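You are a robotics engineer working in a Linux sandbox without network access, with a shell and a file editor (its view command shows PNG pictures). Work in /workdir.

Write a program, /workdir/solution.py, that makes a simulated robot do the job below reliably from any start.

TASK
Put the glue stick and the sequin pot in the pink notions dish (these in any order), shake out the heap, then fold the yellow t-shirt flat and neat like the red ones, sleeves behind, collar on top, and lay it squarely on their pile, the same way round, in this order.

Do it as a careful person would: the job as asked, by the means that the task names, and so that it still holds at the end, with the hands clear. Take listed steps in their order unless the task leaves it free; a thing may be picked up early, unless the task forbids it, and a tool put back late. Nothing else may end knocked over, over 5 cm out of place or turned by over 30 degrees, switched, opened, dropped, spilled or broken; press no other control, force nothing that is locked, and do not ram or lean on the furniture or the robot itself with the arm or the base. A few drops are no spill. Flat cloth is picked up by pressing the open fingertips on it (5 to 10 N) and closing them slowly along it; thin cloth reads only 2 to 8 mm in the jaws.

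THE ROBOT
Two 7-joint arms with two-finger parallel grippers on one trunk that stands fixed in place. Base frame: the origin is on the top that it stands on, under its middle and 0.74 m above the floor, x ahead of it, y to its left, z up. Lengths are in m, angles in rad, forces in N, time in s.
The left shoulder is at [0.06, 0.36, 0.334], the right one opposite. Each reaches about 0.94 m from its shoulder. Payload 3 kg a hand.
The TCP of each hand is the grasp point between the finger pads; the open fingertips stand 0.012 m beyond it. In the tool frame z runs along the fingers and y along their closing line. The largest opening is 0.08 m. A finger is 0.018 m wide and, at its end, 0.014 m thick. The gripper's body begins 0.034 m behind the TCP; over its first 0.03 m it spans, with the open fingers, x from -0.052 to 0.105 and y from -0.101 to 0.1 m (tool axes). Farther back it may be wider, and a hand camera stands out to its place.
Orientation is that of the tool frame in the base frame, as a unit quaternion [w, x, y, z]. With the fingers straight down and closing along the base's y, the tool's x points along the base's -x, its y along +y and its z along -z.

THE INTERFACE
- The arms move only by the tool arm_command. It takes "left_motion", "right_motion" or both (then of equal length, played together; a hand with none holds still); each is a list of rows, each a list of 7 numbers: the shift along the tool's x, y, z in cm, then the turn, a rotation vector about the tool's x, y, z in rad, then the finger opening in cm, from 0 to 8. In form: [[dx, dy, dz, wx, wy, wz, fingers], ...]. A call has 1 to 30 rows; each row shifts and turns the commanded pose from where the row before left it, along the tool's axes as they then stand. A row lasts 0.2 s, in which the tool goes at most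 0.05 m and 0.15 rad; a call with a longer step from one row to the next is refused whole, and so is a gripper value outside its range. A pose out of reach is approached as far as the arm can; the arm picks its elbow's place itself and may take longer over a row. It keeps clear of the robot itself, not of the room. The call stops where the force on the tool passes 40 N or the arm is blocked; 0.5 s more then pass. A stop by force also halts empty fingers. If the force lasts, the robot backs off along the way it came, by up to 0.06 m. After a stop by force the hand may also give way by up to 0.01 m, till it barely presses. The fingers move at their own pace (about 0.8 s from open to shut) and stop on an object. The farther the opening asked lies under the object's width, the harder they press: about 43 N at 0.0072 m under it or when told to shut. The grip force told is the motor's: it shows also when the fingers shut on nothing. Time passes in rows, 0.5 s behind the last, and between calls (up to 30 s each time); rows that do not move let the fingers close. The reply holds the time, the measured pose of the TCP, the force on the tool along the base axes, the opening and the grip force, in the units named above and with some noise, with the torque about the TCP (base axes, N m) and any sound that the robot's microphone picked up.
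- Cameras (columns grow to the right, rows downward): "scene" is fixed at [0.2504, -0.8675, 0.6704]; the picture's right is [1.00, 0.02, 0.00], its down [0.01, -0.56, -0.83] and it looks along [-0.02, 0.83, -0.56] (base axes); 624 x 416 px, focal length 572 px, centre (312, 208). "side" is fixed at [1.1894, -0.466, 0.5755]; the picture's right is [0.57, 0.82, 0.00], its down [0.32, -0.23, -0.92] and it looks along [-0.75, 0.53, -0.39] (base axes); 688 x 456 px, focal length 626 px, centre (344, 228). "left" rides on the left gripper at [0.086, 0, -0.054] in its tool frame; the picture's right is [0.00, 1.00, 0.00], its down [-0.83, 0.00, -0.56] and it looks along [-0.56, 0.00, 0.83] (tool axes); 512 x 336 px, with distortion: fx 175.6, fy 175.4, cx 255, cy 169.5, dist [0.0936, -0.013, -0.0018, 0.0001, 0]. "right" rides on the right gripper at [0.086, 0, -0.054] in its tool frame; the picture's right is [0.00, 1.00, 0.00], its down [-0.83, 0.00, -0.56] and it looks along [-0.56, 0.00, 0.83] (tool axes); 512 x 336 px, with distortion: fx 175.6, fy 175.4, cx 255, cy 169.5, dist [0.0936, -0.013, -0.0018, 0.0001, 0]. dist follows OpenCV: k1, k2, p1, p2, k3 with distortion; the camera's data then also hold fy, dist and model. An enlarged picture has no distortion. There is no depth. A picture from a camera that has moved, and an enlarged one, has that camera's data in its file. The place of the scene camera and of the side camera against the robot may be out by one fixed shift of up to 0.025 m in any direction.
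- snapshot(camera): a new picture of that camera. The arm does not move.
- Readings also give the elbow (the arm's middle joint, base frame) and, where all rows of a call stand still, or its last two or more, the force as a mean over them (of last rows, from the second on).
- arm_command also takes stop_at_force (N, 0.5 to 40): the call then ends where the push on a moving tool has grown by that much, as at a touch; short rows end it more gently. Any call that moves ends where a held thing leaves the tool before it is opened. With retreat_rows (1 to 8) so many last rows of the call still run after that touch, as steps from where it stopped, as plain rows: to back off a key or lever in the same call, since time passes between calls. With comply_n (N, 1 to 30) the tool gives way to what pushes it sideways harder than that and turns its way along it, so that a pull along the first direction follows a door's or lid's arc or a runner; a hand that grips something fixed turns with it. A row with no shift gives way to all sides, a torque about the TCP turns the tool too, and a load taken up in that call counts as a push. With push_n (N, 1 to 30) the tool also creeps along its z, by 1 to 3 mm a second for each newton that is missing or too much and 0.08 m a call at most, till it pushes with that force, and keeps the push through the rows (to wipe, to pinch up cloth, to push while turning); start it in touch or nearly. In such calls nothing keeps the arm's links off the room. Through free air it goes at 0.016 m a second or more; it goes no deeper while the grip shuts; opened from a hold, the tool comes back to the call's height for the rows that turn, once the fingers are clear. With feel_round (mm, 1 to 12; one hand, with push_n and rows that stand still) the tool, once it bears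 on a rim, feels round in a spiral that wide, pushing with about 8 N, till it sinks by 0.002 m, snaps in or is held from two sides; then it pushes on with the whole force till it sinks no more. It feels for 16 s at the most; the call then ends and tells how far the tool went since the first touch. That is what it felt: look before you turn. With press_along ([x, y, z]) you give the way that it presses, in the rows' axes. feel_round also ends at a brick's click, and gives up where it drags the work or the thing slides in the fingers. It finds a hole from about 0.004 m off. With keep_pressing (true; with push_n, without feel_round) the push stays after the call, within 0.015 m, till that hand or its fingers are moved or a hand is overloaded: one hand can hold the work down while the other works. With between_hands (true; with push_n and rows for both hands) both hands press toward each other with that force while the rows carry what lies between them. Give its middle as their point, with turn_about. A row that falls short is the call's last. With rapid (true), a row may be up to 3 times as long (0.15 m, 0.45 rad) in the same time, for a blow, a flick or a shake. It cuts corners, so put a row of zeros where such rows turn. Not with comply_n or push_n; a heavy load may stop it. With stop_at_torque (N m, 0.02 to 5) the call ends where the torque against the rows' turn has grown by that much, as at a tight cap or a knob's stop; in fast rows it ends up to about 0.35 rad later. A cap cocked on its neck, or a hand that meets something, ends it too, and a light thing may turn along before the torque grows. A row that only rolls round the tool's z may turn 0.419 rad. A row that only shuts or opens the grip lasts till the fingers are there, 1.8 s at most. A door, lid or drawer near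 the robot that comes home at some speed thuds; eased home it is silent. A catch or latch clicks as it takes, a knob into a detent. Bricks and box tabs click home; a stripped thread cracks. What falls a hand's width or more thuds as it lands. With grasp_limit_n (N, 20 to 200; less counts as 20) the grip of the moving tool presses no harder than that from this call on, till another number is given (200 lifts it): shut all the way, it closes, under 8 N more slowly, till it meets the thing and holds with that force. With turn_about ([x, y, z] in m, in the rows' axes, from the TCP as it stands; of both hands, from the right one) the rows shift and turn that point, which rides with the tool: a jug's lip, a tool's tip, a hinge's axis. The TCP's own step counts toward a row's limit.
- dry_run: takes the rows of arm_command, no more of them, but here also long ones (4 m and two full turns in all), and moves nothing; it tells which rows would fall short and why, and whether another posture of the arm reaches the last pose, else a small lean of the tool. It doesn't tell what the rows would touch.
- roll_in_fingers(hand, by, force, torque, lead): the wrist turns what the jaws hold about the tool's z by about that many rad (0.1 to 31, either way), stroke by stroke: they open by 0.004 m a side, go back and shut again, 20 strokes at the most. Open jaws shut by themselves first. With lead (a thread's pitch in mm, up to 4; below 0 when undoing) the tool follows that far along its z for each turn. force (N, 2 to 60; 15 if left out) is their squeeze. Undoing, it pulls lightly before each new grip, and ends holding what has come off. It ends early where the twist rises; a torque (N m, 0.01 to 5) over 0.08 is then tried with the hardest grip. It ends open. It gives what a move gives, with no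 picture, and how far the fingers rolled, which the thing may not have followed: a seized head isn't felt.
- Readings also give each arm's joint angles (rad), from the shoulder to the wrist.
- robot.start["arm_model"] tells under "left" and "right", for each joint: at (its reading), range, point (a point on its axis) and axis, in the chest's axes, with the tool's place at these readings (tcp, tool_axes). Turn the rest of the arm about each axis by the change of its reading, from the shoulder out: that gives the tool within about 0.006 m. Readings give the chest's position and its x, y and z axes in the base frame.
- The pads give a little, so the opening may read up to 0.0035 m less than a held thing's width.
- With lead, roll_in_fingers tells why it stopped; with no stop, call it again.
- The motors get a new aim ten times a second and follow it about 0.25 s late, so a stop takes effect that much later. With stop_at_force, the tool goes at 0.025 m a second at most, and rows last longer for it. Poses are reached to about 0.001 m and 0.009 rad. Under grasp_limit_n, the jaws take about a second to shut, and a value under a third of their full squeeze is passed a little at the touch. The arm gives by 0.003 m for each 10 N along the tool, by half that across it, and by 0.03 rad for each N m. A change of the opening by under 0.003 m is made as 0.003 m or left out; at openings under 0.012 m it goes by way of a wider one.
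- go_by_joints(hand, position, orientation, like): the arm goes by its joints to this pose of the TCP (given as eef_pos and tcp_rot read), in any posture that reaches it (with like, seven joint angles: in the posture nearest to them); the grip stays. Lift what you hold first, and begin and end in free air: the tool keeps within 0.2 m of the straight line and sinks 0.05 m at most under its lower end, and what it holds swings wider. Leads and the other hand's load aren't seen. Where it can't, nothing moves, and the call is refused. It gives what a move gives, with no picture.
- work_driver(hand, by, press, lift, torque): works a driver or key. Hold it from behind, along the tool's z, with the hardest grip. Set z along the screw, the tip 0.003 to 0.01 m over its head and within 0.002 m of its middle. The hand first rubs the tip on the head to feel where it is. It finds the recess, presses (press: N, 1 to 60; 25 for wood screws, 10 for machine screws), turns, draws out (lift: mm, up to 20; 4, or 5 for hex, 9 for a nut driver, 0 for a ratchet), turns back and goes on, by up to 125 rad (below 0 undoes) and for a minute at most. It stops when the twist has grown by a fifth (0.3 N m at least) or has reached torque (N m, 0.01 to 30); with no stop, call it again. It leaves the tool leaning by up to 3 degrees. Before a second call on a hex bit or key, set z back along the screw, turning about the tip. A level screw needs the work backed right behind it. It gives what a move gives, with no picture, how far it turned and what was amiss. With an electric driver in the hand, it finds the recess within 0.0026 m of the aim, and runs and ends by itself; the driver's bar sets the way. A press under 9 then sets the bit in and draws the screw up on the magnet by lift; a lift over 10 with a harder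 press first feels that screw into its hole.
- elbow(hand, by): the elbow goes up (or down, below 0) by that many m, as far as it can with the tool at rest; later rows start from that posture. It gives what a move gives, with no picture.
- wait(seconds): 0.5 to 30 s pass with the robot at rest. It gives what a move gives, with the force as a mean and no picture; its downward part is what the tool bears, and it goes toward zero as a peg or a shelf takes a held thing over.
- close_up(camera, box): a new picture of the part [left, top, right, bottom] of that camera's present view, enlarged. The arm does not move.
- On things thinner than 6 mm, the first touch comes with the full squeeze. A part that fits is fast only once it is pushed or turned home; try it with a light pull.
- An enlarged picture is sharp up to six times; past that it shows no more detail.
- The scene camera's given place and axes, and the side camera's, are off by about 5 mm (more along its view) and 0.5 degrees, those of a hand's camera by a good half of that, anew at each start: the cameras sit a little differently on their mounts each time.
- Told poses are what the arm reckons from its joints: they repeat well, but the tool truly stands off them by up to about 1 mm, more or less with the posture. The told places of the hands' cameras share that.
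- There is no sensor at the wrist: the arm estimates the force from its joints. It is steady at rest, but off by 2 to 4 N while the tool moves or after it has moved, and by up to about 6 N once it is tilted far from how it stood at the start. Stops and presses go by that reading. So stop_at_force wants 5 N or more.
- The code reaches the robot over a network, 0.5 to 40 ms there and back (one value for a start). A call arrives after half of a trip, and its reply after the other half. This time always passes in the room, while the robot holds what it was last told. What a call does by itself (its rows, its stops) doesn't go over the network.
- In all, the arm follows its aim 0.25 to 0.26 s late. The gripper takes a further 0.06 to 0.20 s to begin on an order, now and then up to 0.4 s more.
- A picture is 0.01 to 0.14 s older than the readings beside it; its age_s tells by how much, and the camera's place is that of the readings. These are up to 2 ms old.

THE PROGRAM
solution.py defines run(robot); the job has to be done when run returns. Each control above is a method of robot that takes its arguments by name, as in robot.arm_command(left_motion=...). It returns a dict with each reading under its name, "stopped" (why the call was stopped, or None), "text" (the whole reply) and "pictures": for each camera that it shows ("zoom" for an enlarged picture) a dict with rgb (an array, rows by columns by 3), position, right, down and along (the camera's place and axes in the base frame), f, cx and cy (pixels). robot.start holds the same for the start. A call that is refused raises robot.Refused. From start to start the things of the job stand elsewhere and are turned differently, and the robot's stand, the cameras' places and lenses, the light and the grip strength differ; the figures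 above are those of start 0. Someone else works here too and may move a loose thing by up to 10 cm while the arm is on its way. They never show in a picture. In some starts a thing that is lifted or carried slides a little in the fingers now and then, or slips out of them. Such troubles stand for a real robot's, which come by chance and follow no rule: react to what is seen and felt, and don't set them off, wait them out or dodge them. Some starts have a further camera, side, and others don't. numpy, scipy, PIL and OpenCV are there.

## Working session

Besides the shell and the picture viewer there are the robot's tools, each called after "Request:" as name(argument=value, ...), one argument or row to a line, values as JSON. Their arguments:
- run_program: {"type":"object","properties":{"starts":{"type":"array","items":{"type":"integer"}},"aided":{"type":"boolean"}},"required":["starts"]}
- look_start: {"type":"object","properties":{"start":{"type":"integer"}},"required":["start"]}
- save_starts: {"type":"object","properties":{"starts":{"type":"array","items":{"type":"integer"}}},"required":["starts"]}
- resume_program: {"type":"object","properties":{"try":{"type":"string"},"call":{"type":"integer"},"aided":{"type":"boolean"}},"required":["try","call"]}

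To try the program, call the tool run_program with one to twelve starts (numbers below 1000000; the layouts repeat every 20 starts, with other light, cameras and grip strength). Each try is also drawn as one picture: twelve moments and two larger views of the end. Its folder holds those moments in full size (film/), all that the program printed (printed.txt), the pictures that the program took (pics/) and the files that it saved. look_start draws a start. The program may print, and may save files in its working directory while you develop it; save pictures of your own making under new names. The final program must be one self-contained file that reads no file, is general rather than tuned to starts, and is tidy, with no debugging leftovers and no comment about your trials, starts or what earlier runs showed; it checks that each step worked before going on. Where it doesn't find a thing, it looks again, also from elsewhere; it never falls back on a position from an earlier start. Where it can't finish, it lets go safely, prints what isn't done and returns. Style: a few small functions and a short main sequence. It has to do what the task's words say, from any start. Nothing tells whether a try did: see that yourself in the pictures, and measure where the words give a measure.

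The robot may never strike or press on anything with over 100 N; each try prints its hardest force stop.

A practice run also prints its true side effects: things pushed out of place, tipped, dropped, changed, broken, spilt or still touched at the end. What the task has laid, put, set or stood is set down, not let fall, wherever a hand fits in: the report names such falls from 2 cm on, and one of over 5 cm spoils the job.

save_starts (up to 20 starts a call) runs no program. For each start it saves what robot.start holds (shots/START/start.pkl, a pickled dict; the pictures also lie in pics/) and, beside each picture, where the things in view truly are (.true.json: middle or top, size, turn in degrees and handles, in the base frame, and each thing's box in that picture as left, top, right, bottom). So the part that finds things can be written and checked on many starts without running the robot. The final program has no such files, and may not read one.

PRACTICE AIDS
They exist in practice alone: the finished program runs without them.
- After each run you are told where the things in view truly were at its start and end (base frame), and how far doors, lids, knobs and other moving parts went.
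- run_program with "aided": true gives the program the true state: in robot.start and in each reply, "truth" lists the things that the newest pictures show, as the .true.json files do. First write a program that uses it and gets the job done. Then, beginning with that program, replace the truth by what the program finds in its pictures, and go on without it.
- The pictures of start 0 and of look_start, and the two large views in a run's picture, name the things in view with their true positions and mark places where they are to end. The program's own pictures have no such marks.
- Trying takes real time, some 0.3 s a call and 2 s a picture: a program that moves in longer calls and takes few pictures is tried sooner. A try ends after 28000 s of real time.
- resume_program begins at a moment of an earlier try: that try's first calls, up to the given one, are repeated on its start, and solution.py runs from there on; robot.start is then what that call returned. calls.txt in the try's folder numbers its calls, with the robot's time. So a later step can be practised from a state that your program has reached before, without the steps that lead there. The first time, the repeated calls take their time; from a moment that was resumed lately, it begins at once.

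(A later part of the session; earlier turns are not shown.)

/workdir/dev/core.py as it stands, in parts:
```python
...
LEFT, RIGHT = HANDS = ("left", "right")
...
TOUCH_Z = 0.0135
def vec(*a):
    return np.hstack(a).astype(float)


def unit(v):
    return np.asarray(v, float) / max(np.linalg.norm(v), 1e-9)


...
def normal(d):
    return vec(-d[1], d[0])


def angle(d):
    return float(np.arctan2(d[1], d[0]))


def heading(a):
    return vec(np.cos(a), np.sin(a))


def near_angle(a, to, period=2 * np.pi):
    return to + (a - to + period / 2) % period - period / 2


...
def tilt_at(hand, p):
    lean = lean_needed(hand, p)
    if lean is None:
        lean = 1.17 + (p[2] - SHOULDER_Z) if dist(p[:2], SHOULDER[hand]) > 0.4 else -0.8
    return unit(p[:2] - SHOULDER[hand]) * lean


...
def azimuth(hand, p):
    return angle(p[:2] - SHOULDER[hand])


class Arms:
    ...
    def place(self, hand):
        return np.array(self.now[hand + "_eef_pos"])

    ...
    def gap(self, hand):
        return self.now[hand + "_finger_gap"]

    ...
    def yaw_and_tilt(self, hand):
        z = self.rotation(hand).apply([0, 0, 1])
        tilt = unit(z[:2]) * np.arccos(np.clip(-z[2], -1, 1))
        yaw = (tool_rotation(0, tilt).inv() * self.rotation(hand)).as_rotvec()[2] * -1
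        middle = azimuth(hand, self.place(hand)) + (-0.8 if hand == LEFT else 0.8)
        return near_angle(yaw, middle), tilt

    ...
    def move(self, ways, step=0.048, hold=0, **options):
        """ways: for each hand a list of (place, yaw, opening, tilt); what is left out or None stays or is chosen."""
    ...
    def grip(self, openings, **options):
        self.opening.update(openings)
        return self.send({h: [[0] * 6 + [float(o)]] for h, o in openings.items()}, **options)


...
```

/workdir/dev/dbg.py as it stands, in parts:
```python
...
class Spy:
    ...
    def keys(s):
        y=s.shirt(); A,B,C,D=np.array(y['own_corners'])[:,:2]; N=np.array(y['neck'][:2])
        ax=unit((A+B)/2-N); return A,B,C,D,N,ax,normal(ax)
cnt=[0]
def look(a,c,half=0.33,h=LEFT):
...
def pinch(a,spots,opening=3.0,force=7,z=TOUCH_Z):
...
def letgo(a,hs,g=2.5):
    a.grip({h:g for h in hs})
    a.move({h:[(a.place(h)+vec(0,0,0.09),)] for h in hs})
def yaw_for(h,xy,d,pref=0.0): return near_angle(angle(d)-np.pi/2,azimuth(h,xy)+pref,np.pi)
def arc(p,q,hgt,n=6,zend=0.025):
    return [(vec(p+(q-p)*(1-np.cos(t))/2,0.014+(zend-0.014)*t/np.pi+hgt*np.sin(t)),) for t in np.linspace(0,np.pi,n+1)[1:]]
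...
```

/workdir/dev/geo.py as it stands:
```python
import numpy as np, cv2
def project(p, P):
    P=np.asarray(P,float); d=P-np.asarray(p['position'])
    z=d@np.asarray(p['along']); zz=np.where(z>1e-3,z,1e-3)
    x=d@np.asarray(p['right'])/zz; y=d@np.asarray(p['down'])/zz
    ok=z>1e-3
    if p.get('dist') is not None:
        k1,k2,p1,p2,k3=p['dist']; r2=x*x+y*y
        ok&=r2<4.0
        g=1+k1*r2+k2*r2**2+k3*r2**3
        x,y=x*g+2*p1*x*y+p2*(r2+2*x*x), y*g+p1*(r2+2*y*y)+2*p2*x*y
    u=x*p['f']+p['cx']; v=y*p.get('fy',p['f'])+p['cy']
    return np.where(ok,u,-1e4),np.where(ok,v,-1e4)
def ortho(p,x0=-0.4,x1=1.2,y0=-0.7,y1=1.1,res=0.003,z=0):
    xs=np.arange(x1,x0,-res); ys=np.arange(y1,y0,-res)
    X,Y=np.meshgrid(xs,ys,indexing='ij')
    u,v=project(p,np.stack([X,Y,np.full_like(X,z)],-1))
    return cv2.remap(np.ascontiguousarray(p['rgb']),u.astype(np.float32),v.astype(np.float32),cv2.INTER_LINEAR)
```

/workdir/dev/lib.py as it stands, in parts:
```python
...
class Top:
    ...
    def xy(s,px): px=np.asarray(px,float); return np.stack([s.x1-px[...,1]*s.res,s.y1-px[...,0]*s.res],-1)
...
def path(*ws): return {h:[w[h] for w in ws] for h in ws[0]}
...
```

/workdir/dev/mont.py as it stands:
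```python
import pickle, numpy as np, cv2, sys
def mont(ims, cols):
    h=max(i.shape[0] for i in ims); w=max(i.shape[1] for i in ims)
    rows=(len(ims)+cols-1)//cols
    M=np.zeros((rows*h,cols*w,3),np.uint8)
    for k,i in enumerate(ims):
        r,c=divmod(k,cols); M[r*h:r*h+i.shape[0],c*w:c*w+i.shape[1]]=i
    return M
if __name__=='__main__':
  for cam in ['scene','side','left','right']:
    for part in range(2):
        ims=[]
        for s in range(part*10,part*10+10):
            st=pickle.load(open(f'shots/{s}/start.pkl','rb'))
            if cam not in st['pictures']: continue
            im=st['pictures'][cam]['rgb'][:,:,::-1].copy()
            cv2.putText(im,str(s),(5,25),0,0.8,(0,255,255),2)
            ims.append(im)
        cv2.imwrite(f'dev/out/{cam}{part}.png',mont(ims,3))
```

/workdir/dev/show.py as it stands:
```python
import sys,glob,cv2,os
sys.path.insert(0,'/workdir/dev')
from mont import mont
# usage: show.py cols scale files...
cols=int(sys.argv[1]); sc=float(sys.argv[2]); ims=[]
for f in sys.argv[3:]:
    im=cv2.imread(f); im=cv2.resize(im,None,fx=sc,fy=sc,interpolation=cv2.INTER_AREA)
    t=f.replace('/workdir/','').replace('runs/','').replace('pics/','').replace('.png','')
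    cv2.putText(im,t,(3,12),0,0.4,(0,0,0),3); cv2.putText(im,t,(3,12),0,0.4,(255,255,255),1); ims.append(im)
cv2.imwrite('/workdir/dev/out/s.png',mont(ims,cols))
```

View /workdir/dev/out/s.png

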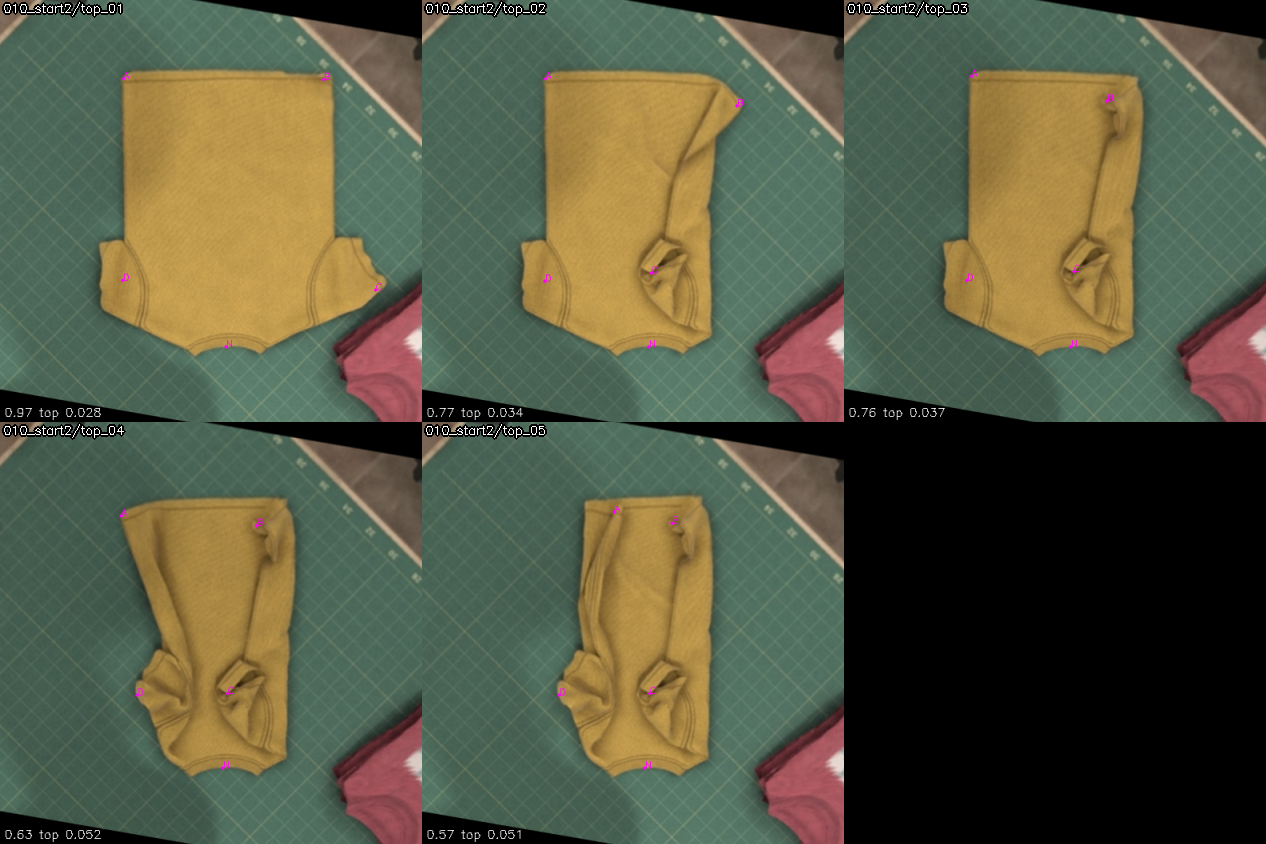

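View /workdir/start0/pics/000_scene.png

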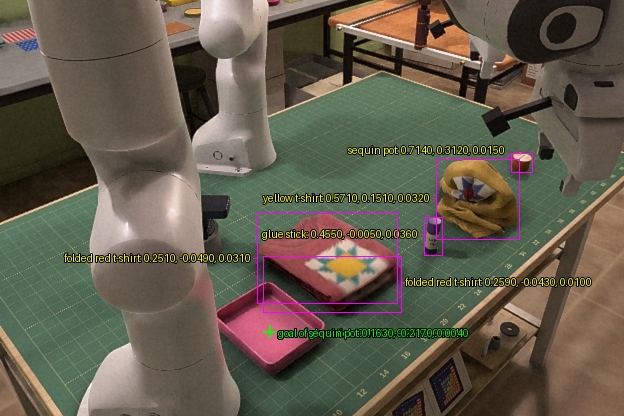

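```bash
cd /workdir; python3 - <<'E'
import json,glob
for f in glob.glob('shots/2/pics/*scene.true.json')+glob.glob('shots/2/*scene*.true.json'):
    for t in json.load(open(f)) if isinstance(json.load(open(f)),list) else json.load(open(f)).get('things',[]): print(t)
    break
E
ls runs/006_start2/pics | head -40; ls shots/2 shots/2/pics
```

```text
{'name': 'glue stick', 'centre': [0.525, 0.009, 0.036], 'size': [0.025, 0.025, 0.072], 'yaw': 42.0, 'tilt': 0, 'foot_top_z': [0.0, 0.072], 'box': [316, 218, 325, 237]}
{'name': 'pink notions dish', 'top': [0.216, -0.185, 0.004], 'size': [0.108, 0.138], 'yaw': 39.0}
{'name': 'sequin pot', 'centre': [0.822, 0.307, 0.015], 'size': [0.042, 0.042, 0.03], 'yaw': 50.0, 'tilt': 0, 'foot_top_z': [0.0, 0.03], 'box': [370, 362, 389, 383]}
{'name': 'yellow t-shirt', 'centre': [0.659, 0.16, 0.032], 'corners': [[0.624, 0.267, 0.003], [0.61, 0.043, 0.008], [0.697, 0.059, 0.002], [0.68, 0.28, 0.004]], 'top_z': 0.111, 'own_corners': [[0.6, 0.212, 0.001], [0.658, 0.168, 0.001], [0.625, 0.056, 0.001], [0.675, 0.253, 0.001]], 'lies_open': 0.21, 'neck': [0.703, 0.085, 0.005], 'box': [309, 258, 390, 324]}
000_left.json
000_left.png
000_right.json
000_right.png
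000_scene.json
000_scene.png
000_side.json
000_side.png
002_left.json
002_left.png
004_left.json
004_left.png
007_left.json
007_left.png
017_left.json
017_left.png
031_left.json
031_left.png
032_zoom.json
032_zoom.png
046_side.json
046_side.png
047_scene.json
047_scene.png
048_left.json
048_left.png
050_side.json
050_side.png
051_scene.json
051_scene.png
060_left.json
060_left.png
061_zoom.json
061_zoom.png
shots/2:
pics
start.pkl

shots/2/pics:
000_left.json
000_left.png
000_left.true.json
000_right.json
000_right.png
000_right.true.json
000_scene.json
000_scene.png
000_scene.true.json
000_side.json
000_side.png
000_side.true.json
```

```bash
cd /workdir; cat >> dev/dbg.py <<'E'
def pts(t):
    r,c=np.nonzero(t.mask); return t.xy(np.c_[c,r])
def zoom(r,cam,c,half,z=0.0,name=None):
    w=r.snapshot(camera=cam)['pictures'][cam]
    u,v=project(w,np.array([[*(c+heading(t)*half),z] for t in np.arange(0,6.3,0.3)])); H,W=w['rgb'].shape[:2]
    p=r.close_up(camera=cam,box=[int(max(0,u.min())),int(max(0,v.min())),int(min(W-1,u.max())),int(min(H-1,v.max()))])['pictures']['zoom']
    cnt[0]+=1; cv2.imwrite('top_%02d.png'%cnt[0],p['rgb'][:,:,::-1]); return p
def fold(a,h,g,q,hgt,lean=0.0,yaw=None,zend=0.028,opening=3.0,z=TOUCH_Z):
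    d=unit(q-g); yaw=yaw_for(h,g,d) if yaw is None else yaw
    pinch(a,{h:(g,yaw)},opening=opening,z=z); print('gap',a.gap(h))
    w=arc(g,q,hgt,zend=zend)
    if lean: w=[(p[0],None,None,tilt_at(h,p[0])-d*lean*(k+1)/len(w)) for k,p in enumerate(w)]
    a.move({h:w},step=0.035)
    a.grip({h:2.0}); p=a.place(h)
    a.move({h:[(p+vec(d*0.015,0.025),None,None,a.yaw_and_tilt(h)[1]),(p+vec(d*0.015,0.1),)]})
E
cat > solution.py <<'E'
import sys; sys.path.insert(0,'/workdir/dev')
from dbg import *
def run(robot):
    r=Spy(robot); a=Arms(r); W=vec(0.58,0.27); L=LEFT
    t=look(a,W); A,B,C,D,N,ax,la=r.keys(); H=(A+B)/2; la=unit(A-B); ax=-normal(la)
    def uv(t): P=pts(t)-H; return P@la,-P@ax
    def at(l,h): return H+la*l-ax*h
    for s,lean in ((-1,0.0),(1,0.45)):
        l,h=uv(t); m=(abs(h-0.025)<0.005); e=(l[m]*s).max()
        fold(a,L,at(s*(e-0.008),0.025),at(s*(0.176-e+0.008),0.025),0.045,lean); t=look(a,W)
        l,h=uv(t); m=(abs(h-0.30)<0.005); e=(l[m]*s).max()
        fold(a,L,at(s*(e-0.008),0.30),at(s*(0.176-e+0.008),0.30),0.07,lean); t=look(a,W)
    zoom(r,'side',W,0.25)
E
```

```text
(no output)
```

Request:
resume_program(
  try="010_start2",
  call=62,
  aided=true,
)

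```text
start 2: the program ran to its end; ended at 170 s after 37 calls; force stops 0; side effects: none; picture: runs/011_start2/film.png
truly, at the start (base frame, m): glue stick middle [0.525, 0.009, 0.036], turned 42.0 degrees; pink notions dish top [0.216, -0.185, 0.004], turned 39.0 degrees; sequin pot middle [0.822, 0.307, 0.015], turned 50.0 degrees; yellow t-shirt middle [0.659, 0.16, 0.032], its own corners (two of the hem, then the upper outer ends) [[0.6, 0.212, 0.001], [0.658, 0.168, 0.001], [0.625, 0.056, 0.001], [0.675, 0.253, 0.001]], the middle of its top edge [0.703, 0.085, 0.005], 21% lying open
truly, at the end (base frame, m): glue stick middle [0.204, -0.15, 0.04], turned -98.0 degrees; pink notions dish top [0.218, -0.187, 0.004], turned 39.0 degrees; sequin pot middle [0.248, -0.204, 0.019], turned -91.0 degrees; yellow t-shirt middle [0.581, 0.25, 0.008], its own corners (two of the hem, then the upper outer ends) [[0.794, 0.293, 0.014], [0.785, 0.243, 0.024], [0.516, 0.293, 0.012], [0.49, 0.288, 0.027]], the middle of its top edge [0.376, 0.245, 0.002], 52% lying open
truly, parts that move: brown carton right bottom flap turns from 90 (shut) to 0 (open) degrees: -0 at the start, -0 to -0 on the way, -0 at the end; brown carton back bottom flap turns from 90 (shut) to 0 (open) degrees: 0 at the start, 0 to 0 on the way, 0 at the end
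```

```bash
cd /workdir; python3 dev/show.py 3 0.8 runs/011_start2/top_0[2-6].png; grep -E "gap|look|!" runs/011_start2/log.txt | cut -c1-200
```

```text
look 1 [[0.787, 0.407, 0.002], [0.786, 0.094, 0.002], [0.457, 0.013, 0.002], [0.472, 0.408, 0.001]] [0.368, 0.247, 0.002] 0.97 0.028
gap 0.0024
look 2 [[0.796, 0.397, 0.002], [0.788, 0.225, 0.013], [0.516, 0.036, 0.006], [0.478, 0.407, 0.001]] [0.372, 0.245, 0.002] 0.81 0.029
gap 0.0012
look 3 [[0.796, 0.397, 0.002], [0.782, 0.234, 0.024], [0.514, 0.292, 0.017], [0.478, 0.407, 0.001]] [0.373, 0.244, 0.002] 0.72 0.038
gap 0.0024
look 4 [[0.794, 0.303, 0.014], [0.784, 0.243, 0.024], [0.517, 0.293, 0.017], [0.498, 0.398, 0.001]] [0.377, 0.248, 0.003] 0.61 0.038
gap 0.0036
look 5 [[0.794, 0.293, 0.014], [0.785, 0.243, 0.024], [0.516, 0.293, 0.012], [0.49, 0.288, 0.027]] [0.376, 0.245, 0.002] 0.52 0.038
```

View /workdir/dev/out/s.png

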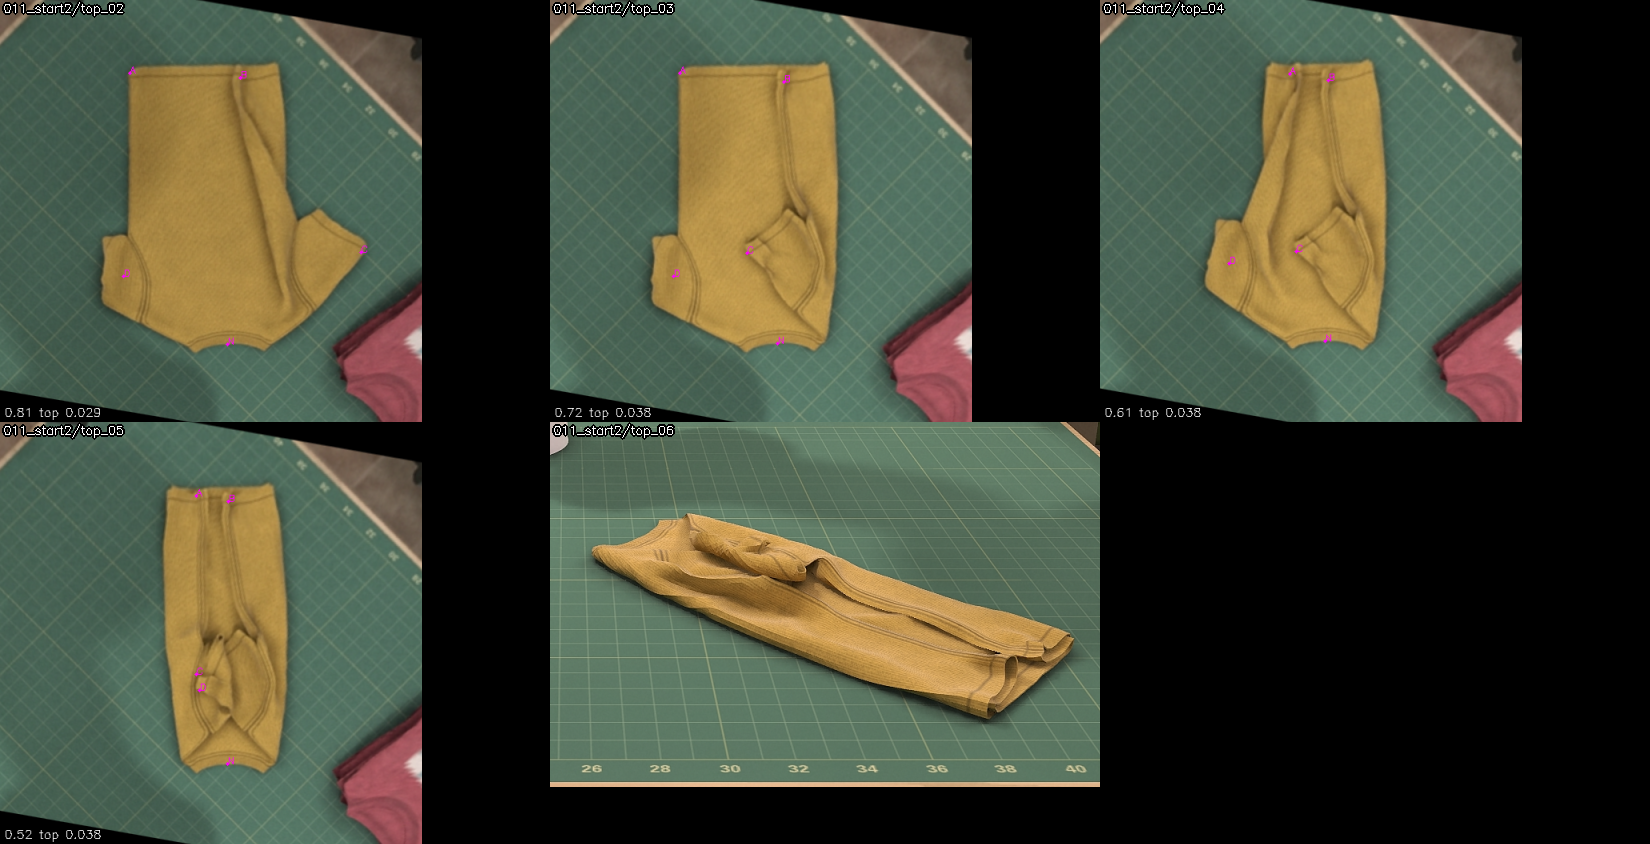

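```bash
cd /workdir; tail -8 runs/011_start2/calls.txt; python3 - <<'E'
import json,glob
for f in glob.glob('shots/2/pics/*.true.json'):
    d=json.load(open(f)); d=d if isinstance(d,list) else d['things']
    for t in d:
        if 'red' in t['name']: print(f,t)
E
```

```text
92 165.6 s arm_command
93 166.5 s arm_command
94 168.0 s arm_command
95 170.1 s arm_command
96 170.1 s snapshot
97 170.1 s close_up
98 170.1 s snapshot
99 170.2 s close_up
```

```bash
cd /workdir; python3 - <<'E'
import json,glob
for s in (0,3,6):
  for f in glob.glob('shots/%d/pics/*.true.json'%s):
    d=json.load(open(f)); d=d if isinstance(d,list) else d['things']
    for t in d:
        if 'red' in t['name']: print(f,t)
E
grep -il "red" runs/006_start2/pics/*.json | head; cat runs/006_start2/pics/004_left.json | cut -c1-600
```

```text
shots/0/pics/000_side.true.json {'name': 'folded red t-shirt', 'centre': [0.251, -0.049, 0.031], 'size': [0.189, 0.229, 0.021], 'yaw': 44.0, 'tilt': 0, 'foot_top_z': [0.021, 0.042], 'box': [170, 269, 297, 335]}
shots/0/pics/000_side.true.json {'name': 'folded red t-shirt', 'centre': [0.259, -0.043, 0.01], 'size': [0.189, 0.229, 0.021], 'yaw': 42.0, 'tilt': 0, 'foot_top_z': [-0.002, 0.022], 'box': [172, 288, 301, 348]}
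shots/0/pics/000_scene.true.json {'name': 'folded red t-shirt', 'centre': [0.251, -0.049, 0.031], 'size': [0.189, 0.229, 0.021], 'yaw': 44.0, 'tilt': 0, 'foot_top_z': [0.021, 0.042], 'box': [257, 213, 397, 303]}
shots/0/pics/000_scene.true.json {'name': 'folded red t-shirt', 'centre': [0.259, -0.043, 0.01], 'size': [0.189, 0.229, 0.021], 'yaw': 42.0, 'tilt': 0, 'foot_top_z': [-0.002, 0.022], 'box': [263, 256, 401, 312]}
shots/0/pics/000_right.true.json {'name': 'folded red t-shirt', 'centre': [0.251, -0.049, 0.031], 'size': [0.189, 0.229, 0.021], 'yaw': 44.0, 'tilt': 0, 'foot_top_z': [0.021, 0.042]}
shots/0/pics/000_right.true.json {'name': 'folded red t-shirt', 'centre': [0.259, -0.043, 0.01], 'size': [0.189, 0.229, 0.021], 'yaw': 42.0, 'tilt': 0, 'foot_top_z': [-0.002, 0.022]}
shots/0/pics/000_left.true.json {'name': 'folded red t-shirt', 'centre': [0.251, -0.049, 0.031], 'size': [0.189, 0.229, 0.021], 'yaw': 44.0, 'tilt': 0, 'foot_top_z': [0.021, 0.042]}
shots/0/pics/000_left.true.json {'name': 'folded red t-shirt', 'centre': [0.259, -0.043, 0.01], 'size': [0.189, 0.229, 0.021], 'yaw': 42.0, 'tilt': 0, 'foot_top_z': [-0.002, 0.022]}
shots/3/pics/000_side.true.json {'name': 'folded red t-shirt', 'centre': [0.504, -0.045, 0.031], 'size': [0.189, 0.229, 0.021], 'yaw': 87.0, 'tilt': 0, 'foot_top_z': [0.021, 0.042], 'box': [267, 266, 446, 356]}
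shots/3/pics/000_side.true.json {'name': 'folded red t-shirt', 'centre': [0.506, -0.033, 0.01], 'size': [0.189, 0.229, 0.021], 'yaw': 84.0, 'tilt': 0, 'foot_top_z': [-0.002, 0.022], 'box': [270, 313, 446, 365]}
shots/3/pics/000_scene.true.json {'name': 'folded red t-shirt', 'centre': [0.504, -0.045, 0.031], 'size': [0.189, 0.229, 0.021], 'yaw': 87.0, 'tilt': 0, 'foot_top_z': [0.021, 0.042], 'box': [237, 226, 349, 313]}
shots/3/pics/000_scene.true.json {'name': 'folded red t-shirt', 'centre': [0.506, -0.033, 0.01], 'size': [0.189, 0.229, 0.021], 'yaw': 84.0, 'tilt': 0, 'foot_top_z': [-0.002, 0.022], 'box': [254, 278, 351, 319]}
shots/3/pics/000_right.true.json {'name': 'folded red t-shirt', 'centre': [0.504, -0.045, 0.031], 'size': [0.189, 0.229, 0.021], 'yaw': 87.0, 'tilt': 0, 'foot_top_z': [0.021, 0.042], 'box': [270, -8, 421, 129]}
shots/3/pics/000_right.true.json {'name': 'folded red t-shirt', 'centre': [0.506, -0.033, 0.01], 'size': [0.189, 0.229, 0.021], 'yaw': 84.0, 'tilt': 0, 'foot_top_z': [-0.002, 0.022]}
shots/3/pics/000_left.true.json {'name': 'folded red t-shirt', 'centre': [0.504, -0.045, 0.031], 'size': [0.189, 0.229, 0.021], 'yaw': 87.0, 'tilt': 0, 'foot_top_z': [0.021, 0.042], 'box': [-28, -15, 57, 117]}
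shots/3/pics/000_left.true.json {'name': 'folded red t-shirt', 'centre': [0.506, -0.033, 0.01], 'size': [0.189, 0.229, 0.021], 'yaw': 84.0, 'tilt': 0, 'foot_top_z': [-0.002, 0.022], 'box': [-12, -15, 73, 118]}
shots/6/pics/000_side.true.json {'name': 'folded red t-shirt', 'centre': [0.392, 0.014, 0.031], 'size': [0.189, 0.229, 0.021], 'yaw': 90.0, 'tilt': 0, 'foot_top_z': [0.021, 0.042], 'box': [335, 263, 494, 349]}
shots/6/pics/000_side.true.json {'name': 'folded red t-shirt', 'centre': [0.393, 0.023, 0.01], 'size': [0.189, 0.229, 0.021], 'yaw': 88.0, 'tilt': 0, 'foot_top_z': [-0.002, 0.022], 'box': [340, 304, 498, 361]}
shots/6/pics/000_scene.true.json {'name': 'folded red t-shirt', 'centre': [0.392, 0.014, 0.031], 'size': [0.189, 0.229, 0.021], 'yaw': 90.0, 'tilt': 0, 'foot_top_z': [0.021, 0.042], 'box': [206, 163, 293, 232]}
shots/6/pics/000_scene.true.json {'name': 'folded red t-shirt', 'centre': [0.393, 0.023, 0.01], 'size': [0.189, 0.229, 0.021], 'yaw': 88.0, 'tilt': 0, 'foot_top_z': [-0.002, 0.022], 'box': [207, 199, 293, 238]}
shots/6/pics/000_right.true.json {'name': 'folded red t-shirt', 'centre': [0.392, 0.014, 0.031], 'size': [0.189, 0.229, 0.021], 'yaw': 90.0, 'tilt': 0, 'foot_top_z': [0.021, 0.042]}
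shots/6/pics/000_right.true.json {'name': 'folded red t-shirt', 'centre': [0.393, 0.023, 0.01], 'size': [0.189, 0.229, 0.021], 'yaw': 88.0, 'tilt': 0, 'foot_top_z': [-0.002, 0.022], 'box': [258, -4, 370, 10]}
shots/6/pics/000_left.true.json {'name': 'folded red t-shirt', 'centre': [0.392, 0.014, 0.031], 'size': [0.189, 0.229, 0.021], 'yaw': 90.0, 'tilt': 0, 'foot_top_z': [0.021, 0.042], 'box': [-28, -15, 57, 123]}
shots/6/pics/000_left.true.json {'name': 'folded red t-shirt', 'centre': [0.393, 0.023, 0.01], 'size': [0.189, 0.229, 0.021], 'yaw': 88.0, 'tilt': 0, 'foot_top_z': [-0.002, 0.022], 'box': [-23, -15, 70, 122]}
{"position": [0.353, 0.0154, 0.5329], "right": [0.6513, 0.7584, 0.0261], "down": [0.7415, -0.6433, 0.191], "along": [0.1617, -0.105, -0.9812], "f": 175.6, "cx": 255.0, "cy": 169.5, "fy": 175.4, "dist": [0.0936, -0.013, -0.0018, 0.0001, 0], "model": "radial", "age_s": 0.04}
```

View /workdir/runs/006_start2/pics/004_left.png

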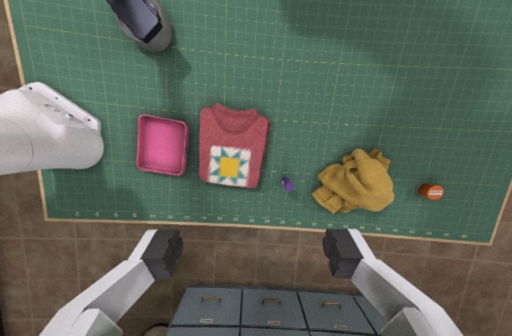

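```bash
cd /workdir; cat >> dev/dbg.py <<'E'
def pile_truth(r,a):
    r.snapshot(camera='scene'); T=[t for t in r.truth if 'red' in t['name']]
    if not T: r.snapshot(camera='side'); T=[t for t in r.truth if 'red' in t['name']]
    t=max(T,key=lambda t:t['centre'][2]); return np.array(t['centre'][:2]),heading(np.radians(t['yaw']+90))
E
cat > solution.py <<'E'
import sys; sys.path.insert(0,'/workdir/dev')
from dbg import *
def run(robot):
    r=Spy(robot); a=Arms(r); W=vec(0.58,0.27); L=LEFT
    t=look(a,W); A,B,C,D,N,ax,la=r.keys(); H=(A+B)/2; ax=unit(H-N)
    P=pts(t); H=N+ax*((P-N)@ax)[abs((P-N)@normal(ax))<0.03].max()
    fold(a,L,H-ax*0.010,N+ax*0.012,0.17,0.0,zend=0.045); t=look(a,W); zoom(r,'side',W-vec(0.1,0),0.18)
    pc,pd=pile_truth(r,a); print(pc,pd)
    g=N+ax*0.025; yaw=azimuth(L,g); yaw=near_angle(angle(ax)-np.pi/2,-1.57,np.pi)
    pinch(a,{L:(g,yaw)},opening=6,z=0.016); print('gap',a.gap(L))
    a.move({L:[(vec(g+ax*0.05,0.13),),(vec(g+ax*0.15,0.22),),(vec(g+ax*0.2,0.3),)]},step=0.035)
    zoom(r,'side',g+ax*0.2,0.25,z=0.15)
    turn=near_angle(angle(pd)-angle(ax),np.pi/2); y2=yaw+turn
    e=pc-pd*0.115
    a.move({L:[(vec(e,0.3),y2)]},step=0.04)
    zoom(r,'scene',e,0.25,z=0.15)
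    R=0.205
    a.move({L:[(vec(e+pd*R*np.sin(t),0.06+(R-0.01)*np.cos(t)),) for t in np.linspace(0,np.pi/2,6)]},step=0.03)
    letgo(a,[L],4); look(a,pc,0.2); zoom(r,'scene',pc,0.18); zoom(r,'side',pc,0.18)
E
```

```text
(no output)
```

Request:
resume_program(
  try="011_start2",
  call=95,
  aided=true,
)

```text
start 2: the program crashed; ended at 186 s after 15 calls; force stops 0; side effects: none; picture: runs/012_start2/film.png
truly, at the start (base frame, m): glue stick middle [0.525, 0.009, 0.036], turned 42.0 degrees; pink notions dish top [0.216, -0.185, 0.004], turned 39.0 degrees; sequin pot middle [0.822, 0.307, 0.015], turned 50.0 degrees; yellow t-shirt middle [0.659, 0.16, 0.032], its own corners (two of the hem, then the upper outer ends) [[0.6, 0.212, 0.001], [0.658, 0.168, 0.001], [0.625, 0.056, 0.001], [0.675, 0.253, 0.001]], the middle of its top edge [0.703, 0.085, 0.005], 21% lying open
truly, at the end (base frame, m): glue stick middle [0.204, -0.15, 0.04], turned -98.0 degrees; pink notions dish top [0.218, -0.187, 0.004], turned 39.0 degrees; sequin pot middle [0.248, -0.204, 0.019], turned -91.0 degrees; yellow t-shirt middle [0.504, 0.246, 0.016], its own corners (two of the hem, then the upper outer ends) [[0.373, 0.27, 0.023], [0.409, 0.227, 0.033], [0.525, 0.296, 0.011], [0.489, 0.289, 0.014]], the middle of its top edge [0.385, 0.244, 0.002], 26% lying open
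truly, parts that move: brown carton right bottom flap turns from 90 (shut) to 0 (open) degrees: -0 at the start, -0 to -0 on the way, -0 at the end; brown carton back bottom flap turns from 90 (shut) to 0 (open) degrees: 0 at the start, 0 to 0 on the way, 0 at the end
Traceback (most recent call last):
  File "solution.py", line 8, in run
    pc,pd=pile_truth(r,a); print(pc,pd)
          ~~~~~~~~~~^^^^^
  File "/workdir/dev/dbg.py", line 90, in pile_truth
    t=max(T,key=lambda t:t['centre'][2]); return np.array(t['centre'][:2]),heading(np.radians(t['yaw']+90))
ValueError: max() iterable argument is empty
```

```bash
cd /workdir; python3 dev/show.py 3 1 runs/012_start2/top_0[2-6].png; tail -9 runs/012_start2/calls.txt; python3 - <<'E'
import re
s=open('solution.py').read()
s=s.replace("""    t=look(a,W); A,B,C,D,N,ax,la=r.keys(); H=(A+B)/2; ax=unit(H-N)
    P=pts(t); H=N+ax*((P-N)@ax)[abs((P-N)@normal(ax))<0.03].max()
    fold(a,L,H-ax*0.010,N+ax*0.012,0.17,0.0,zend=0.045); t=look(a,W); zoom(r,'side',W-vec(0.1,0),0.18)
    pc,pd=pile_truth(r,a); print(pc,pd)
""","""    N=vec(0.385,0.244); ax=vec(1,0.02)
    pc,pd=pile_truth(r,a); print(pc,pd)
""")
open('solution.py','w').write(s)
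s=open('dev/dbg.py').read()
s=s.replace("r.snapshot(camera='scene'); T=[t for t in r.truth if 'red' in t['name']]","a.move({LEFT:[(vec(0.42,0.1,0.4),-0.7,8,vec(-0.2,0))]}); r.snapshot(camera='left'); T=[t for t in r.truth if 'red' in t['name']]")
open('dev/dbg.py','w').write(s)
E
```

```text
102 181.7 s arm_command
103 182.8 s arm_command
104 185.7 s arm_command
105 185.7 s snapshot
106 185.7 s close_up
107 185.7 s snapshot
108 185.8 s close_up
109 185.8 s snapshot
110 185.8 s snapshot
```

View /workdir/dev/out/s.png

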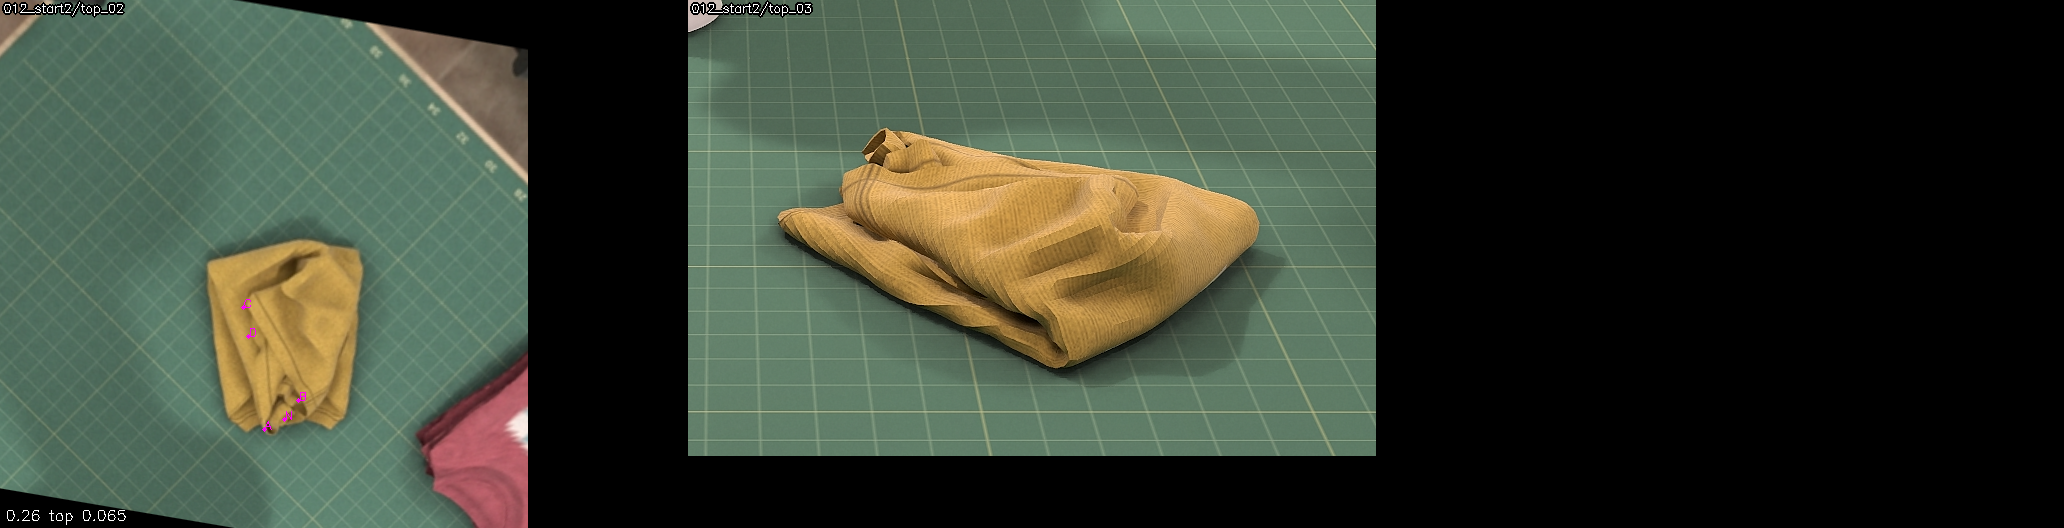

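Request:
resume_program(
  try="012_start2",
  call=104,
  aided=true,
)

```text
start 2: the program ran to its end; ended at 212 s after 20 calls; force stops 0; side effects: none; picture: runs/013_start2/film.png
truly, at the start (base frame, m): glue stick middle [0.525, 0.009, 0.036], turned 42.0 degrees; pink notions dish top [0.216, -0.185, 0.004], turned 39.0 degrees; sequin pot middle [0.822, 0.307, 0.015], turned 50.0 degrees; yellow t-shirt middle [0.659, 0.16, 0.032], its own corners (two of the hem, then the upper outer ends) [[0.6, 0.212, 0.001], [0.658, 0.168, 0.001], [0.625, 0.056, 0.001], [0.675, 0.253, 0.001]], the middle of its top edge [0.703, 0.085, 0.005], 21% lying open
truly, at the end (base frame, m): glue stick middle [0.204, -0.15, 0.04], turned -98.0 degrees; pink notions dish top [0.218, -0.187, 0.004], turned 39.0 degrees; sequin pot middle [0.248, -0.204, 0.019], turned -91.0 degrees; yellow t-shirt middle [0.391, -0.008, 0.05], its own corners (two of the hem, then the upper outer ends) [[0.223, 0.021, 0.058], [0.305, 0.063, 0.044], [0.397, 0.003, 0.051], [0.415, 0.048, 0.027]], the middle of its top edge [0.448, 0.109, 0.002], 26% lying open; folded red t-shirt middle [0.343, -0.041, 0.031], turned 41.0 degrees
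truly, parts that move: brown carton right bottom flap turns from 90 (shut) to 0 (open) degrees: -0 at the start, -0 to -0 on the way, -0 at the end; brown carton back bottom flap turns from 90 (shut) to 0 (open) degrees: 0 at the start, 0 to 0 on the way, 0 at the end; brown carton front bottom flap turns from 90 (shut) to 0 (open) degrees: 0 at the start, 0 to 0 on the way, 0 at the end
```

```bash
cd /workdir; python3 dev/show.py 3 0.8 runs/013_start2/top_0*.png; cut -c1-170 runs/013_start2/log.txt
```

```text
 #1 n5 r2 t187.3 l [0.419, 0.099, 0.401] g80.0 F[1.0, 2.5, -1.5] q[-0.1, -0.3, 0.6, 2.1, 0.3, 1.5, -0.3]
[ 0.343 -0.041] [-0.65605903  0.75470958]
 #3 n10 r8 t189.8 l [0.413, 0.246, 0.019] g59.6 F[-2.8, 2.8, 9.2] q[0.1, 0.3, 0.1, 2.7, -0.6, 0.1, -0.8]
 #4 n2 r47 t195.6 l [0.413, 0.245, 0.019] g6.0 F[1.2, -0.2, 5.6] q[0.1, 0.3, 0.1, 2.7, -0.6, 0.1, -0.8]
gap 0.006
 #5 n11 r14 t198.4 l [0.612, 0.249, 0.297] g4.8 F[-1.5, 0.3, -1.8] q[-0.3, 0.1, 0.5, 2.1, -0.0, 1.0, -1.3]
 #8 n16 r44 t202.2 l [0.417, -0.128, 0.3] g4.8 F[0.2, 1.4, -0.8] q[0.3, 0.3, 0.7, 1.9, -0.2, 1.1, 1.8]
 #11 n17 r32 t206.2 l [0.284, 0.024, 0.062] g4.8 F[1.3, 1.0, 7.8] q[0.4, 0.3, 0.5, 2.7, -0.5, 0.3, 2.0]
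 #12 n1 r9 t208.2 l [0.284, 0.024, 0.063] g39.6 F[-0.8, 2.1, 2.2] q[0.4, 0.3, 0.5, 2.7, -0.5, 0.2, 2.0]
 #13 n2 r4 t209.1 l [0.284, 0.025, 0.149] g39.6 F[0.8, 1.1, 0.3] q[0.4, -0.1, 0.7, 2.7, 0.1, 0.5, 1.6]
 #14 n13 r5 t212.2 l [0.323, -0.014, 0.471] g79.6 F[0.1, 1.2, -1.4] q[0.5, -0.1, 0.4, 1.8, 0.0, 1.8, -0.0]
look 3 [[0.223, 0.021, 0.058], [0.305, 0.063, 0.044], [0.397, 0.003, 0.051], [0.415, 0.048, 0.027]] [0.448, 0.109, 0.002] 0.26 0.094
```

View /workdir/dev/out/s.png

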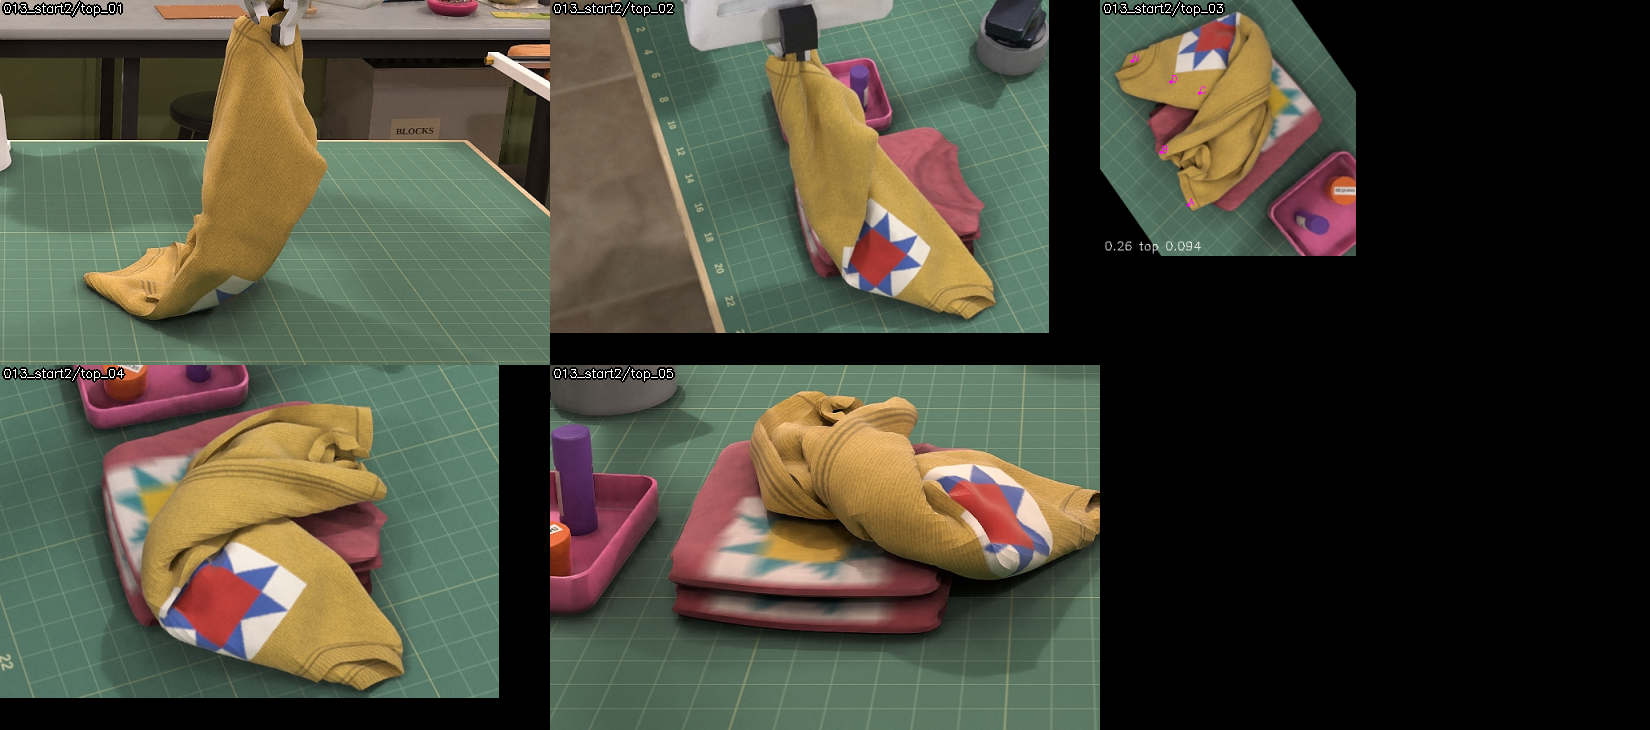

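```bash
cd /workdir; cat >> dev/dbg.py <<'E'
def variant():
    f='/workdir/dev/variant.txt'; v=open(f).read().split(); open(f,'w').write(' '.join(v[1:])); return v[0]
def roll(a,hs,gs,qs,hgt,zend=0.04,step=0.03):
    "low flat-topped carry"
    w={}
    for h,g,q in zip(hs,gs,qs):
        d=unit(q-g); w[h]=[(vec(g+d*0.015,hgt*0.7),),(vec(g+d*0.05,hgt),),(vec(q-d*0.03,hgt),),(vec(q,zend),)]
    a.move(w,step=step)
E
cat > solution.py <<'E'
import sys; sys.path.insert(0,'/workdir/dev')
from dbg import *
def run(robot):
    r=Spy(robot); a=Arms(r); W=vec(0.58,0.27); L=LEFT
    t=look(a,W); A,B,C,D,N,ax,la=r.keys(); H=(A+B)/2; la=unit(A-B); ax=-normal(la)
    def uv(t): P=pts(t)-H; return P@la,-P@ax
    def at(l,h): return H+la*l-ax*h
    F=0.2
    for s in (-1,1):
        l,h=uv(t); m=(abs(h-0.025)<0.005); e=(l[m]*s).max()
        m=h>0.2; k=np.argmax(l[m]*s); tip0=l[m][k]*s; print('tip0',tip0,h[m][k])
        fold(a,L,at(s*(e-0.008),0.025),at(s*(0.185-e+0.008),0.03),0.045,0.3); t=look(a,W)
        l,h=uv(t); m=h>0.2; k=np.argmax(l[m]*s+0.3*h[m]); e,hh=l[m][k]*s,h[m][k]
        fold(a,L,at(s*(e-0.010),hh-0.012),at(s*(F-tip0+0.010),0.32 if s<0 else 0.345),0.07,0.3); t=look(a,W)
    zoom(r,'side',W,0.25)
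E
```

```text
(no output)
```

Request:
resume_program(
  try="010_start2",
  call=62,
  aided=true,
)

```text
start 2: the program ran to its end; ended at 169 s after 37 calls; force stops 0; side effects: none; picture: runs/014_start2/film.png
truly, at the start (base frame, m): glue stick middle [0.525, 0.009, 0.036], turned 42.0 degrees; pink notions dish top [0.216, -0.185, 0.004], turned 39.0 degrees; sequin pot middle [0.822, 0.307, 0.015], turned 50.0 degrees; yellow t-shirt middle [0.659, 0.16, 0.032], its own corners (two of the hem, then the upper outer ends) [[0.6, 0.212, 0.001], [0.658, 0.168, 0.001], [0.625, 0.056, 0.001], [0.675, 0.253, 0.001]], the middle of its top edge [0.703, 0.085, 0.005], 21% lying open
truly, at the end (base frame, m): glue stick middle [0.204, -0.15, 0.04], turned -98.0 degrees; pink notions dish top [0.218, -0.187, 0.004], turned 39.0 degrees; sequin pot middle [0.248, -0.204, 0.019], turned -91.0 degrees; yellow t-shirt middle [0.571, 0.252, 0.008], its own corners (two of the hem, then the upper outer ends) [[0.782, 0.276, 0.01], [0.781, 0.236, 0.019], [0.459, 0.293, 0.01], [0.453, 0.306, 0.013]], the middle of its top edge [0.377, 0.252, 0.002], 54% lying open
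truly, parts that move: brown carton right bottom flap turns from 90 (shut) to 0 (open) degrees: -0 at the start, -0 to -0 on the way, -0 at the end; brown carton back bottom flap turns from 90 (shut) to 0 (open) degrees: 0 at the start, 0 to 0 on the way, 0 at the end
```

```bash
cd /workdir; python3 dev/show.py 3 0.7 runs/014_start2/top_0[2-6].png; grep -E "gap|tip0|!" runs/014_start2/log.txt | cut -c1-200; tail -6 runs/014_start2/calls.txt
```

```text
tip0 0.24901789843081493 0.3182060437218319
gap 0.0024
gap 0.0024
tip0 0.18724984306584114 0.31334983847421716
gap 0.004
gap 0.0036
94 166.8 s arm_command
95 169.2 s arm_command
96 169.2 s snapshot
97 169.2 s close_up
98 169.3 s snapshot
99 169.3 s close_up
```

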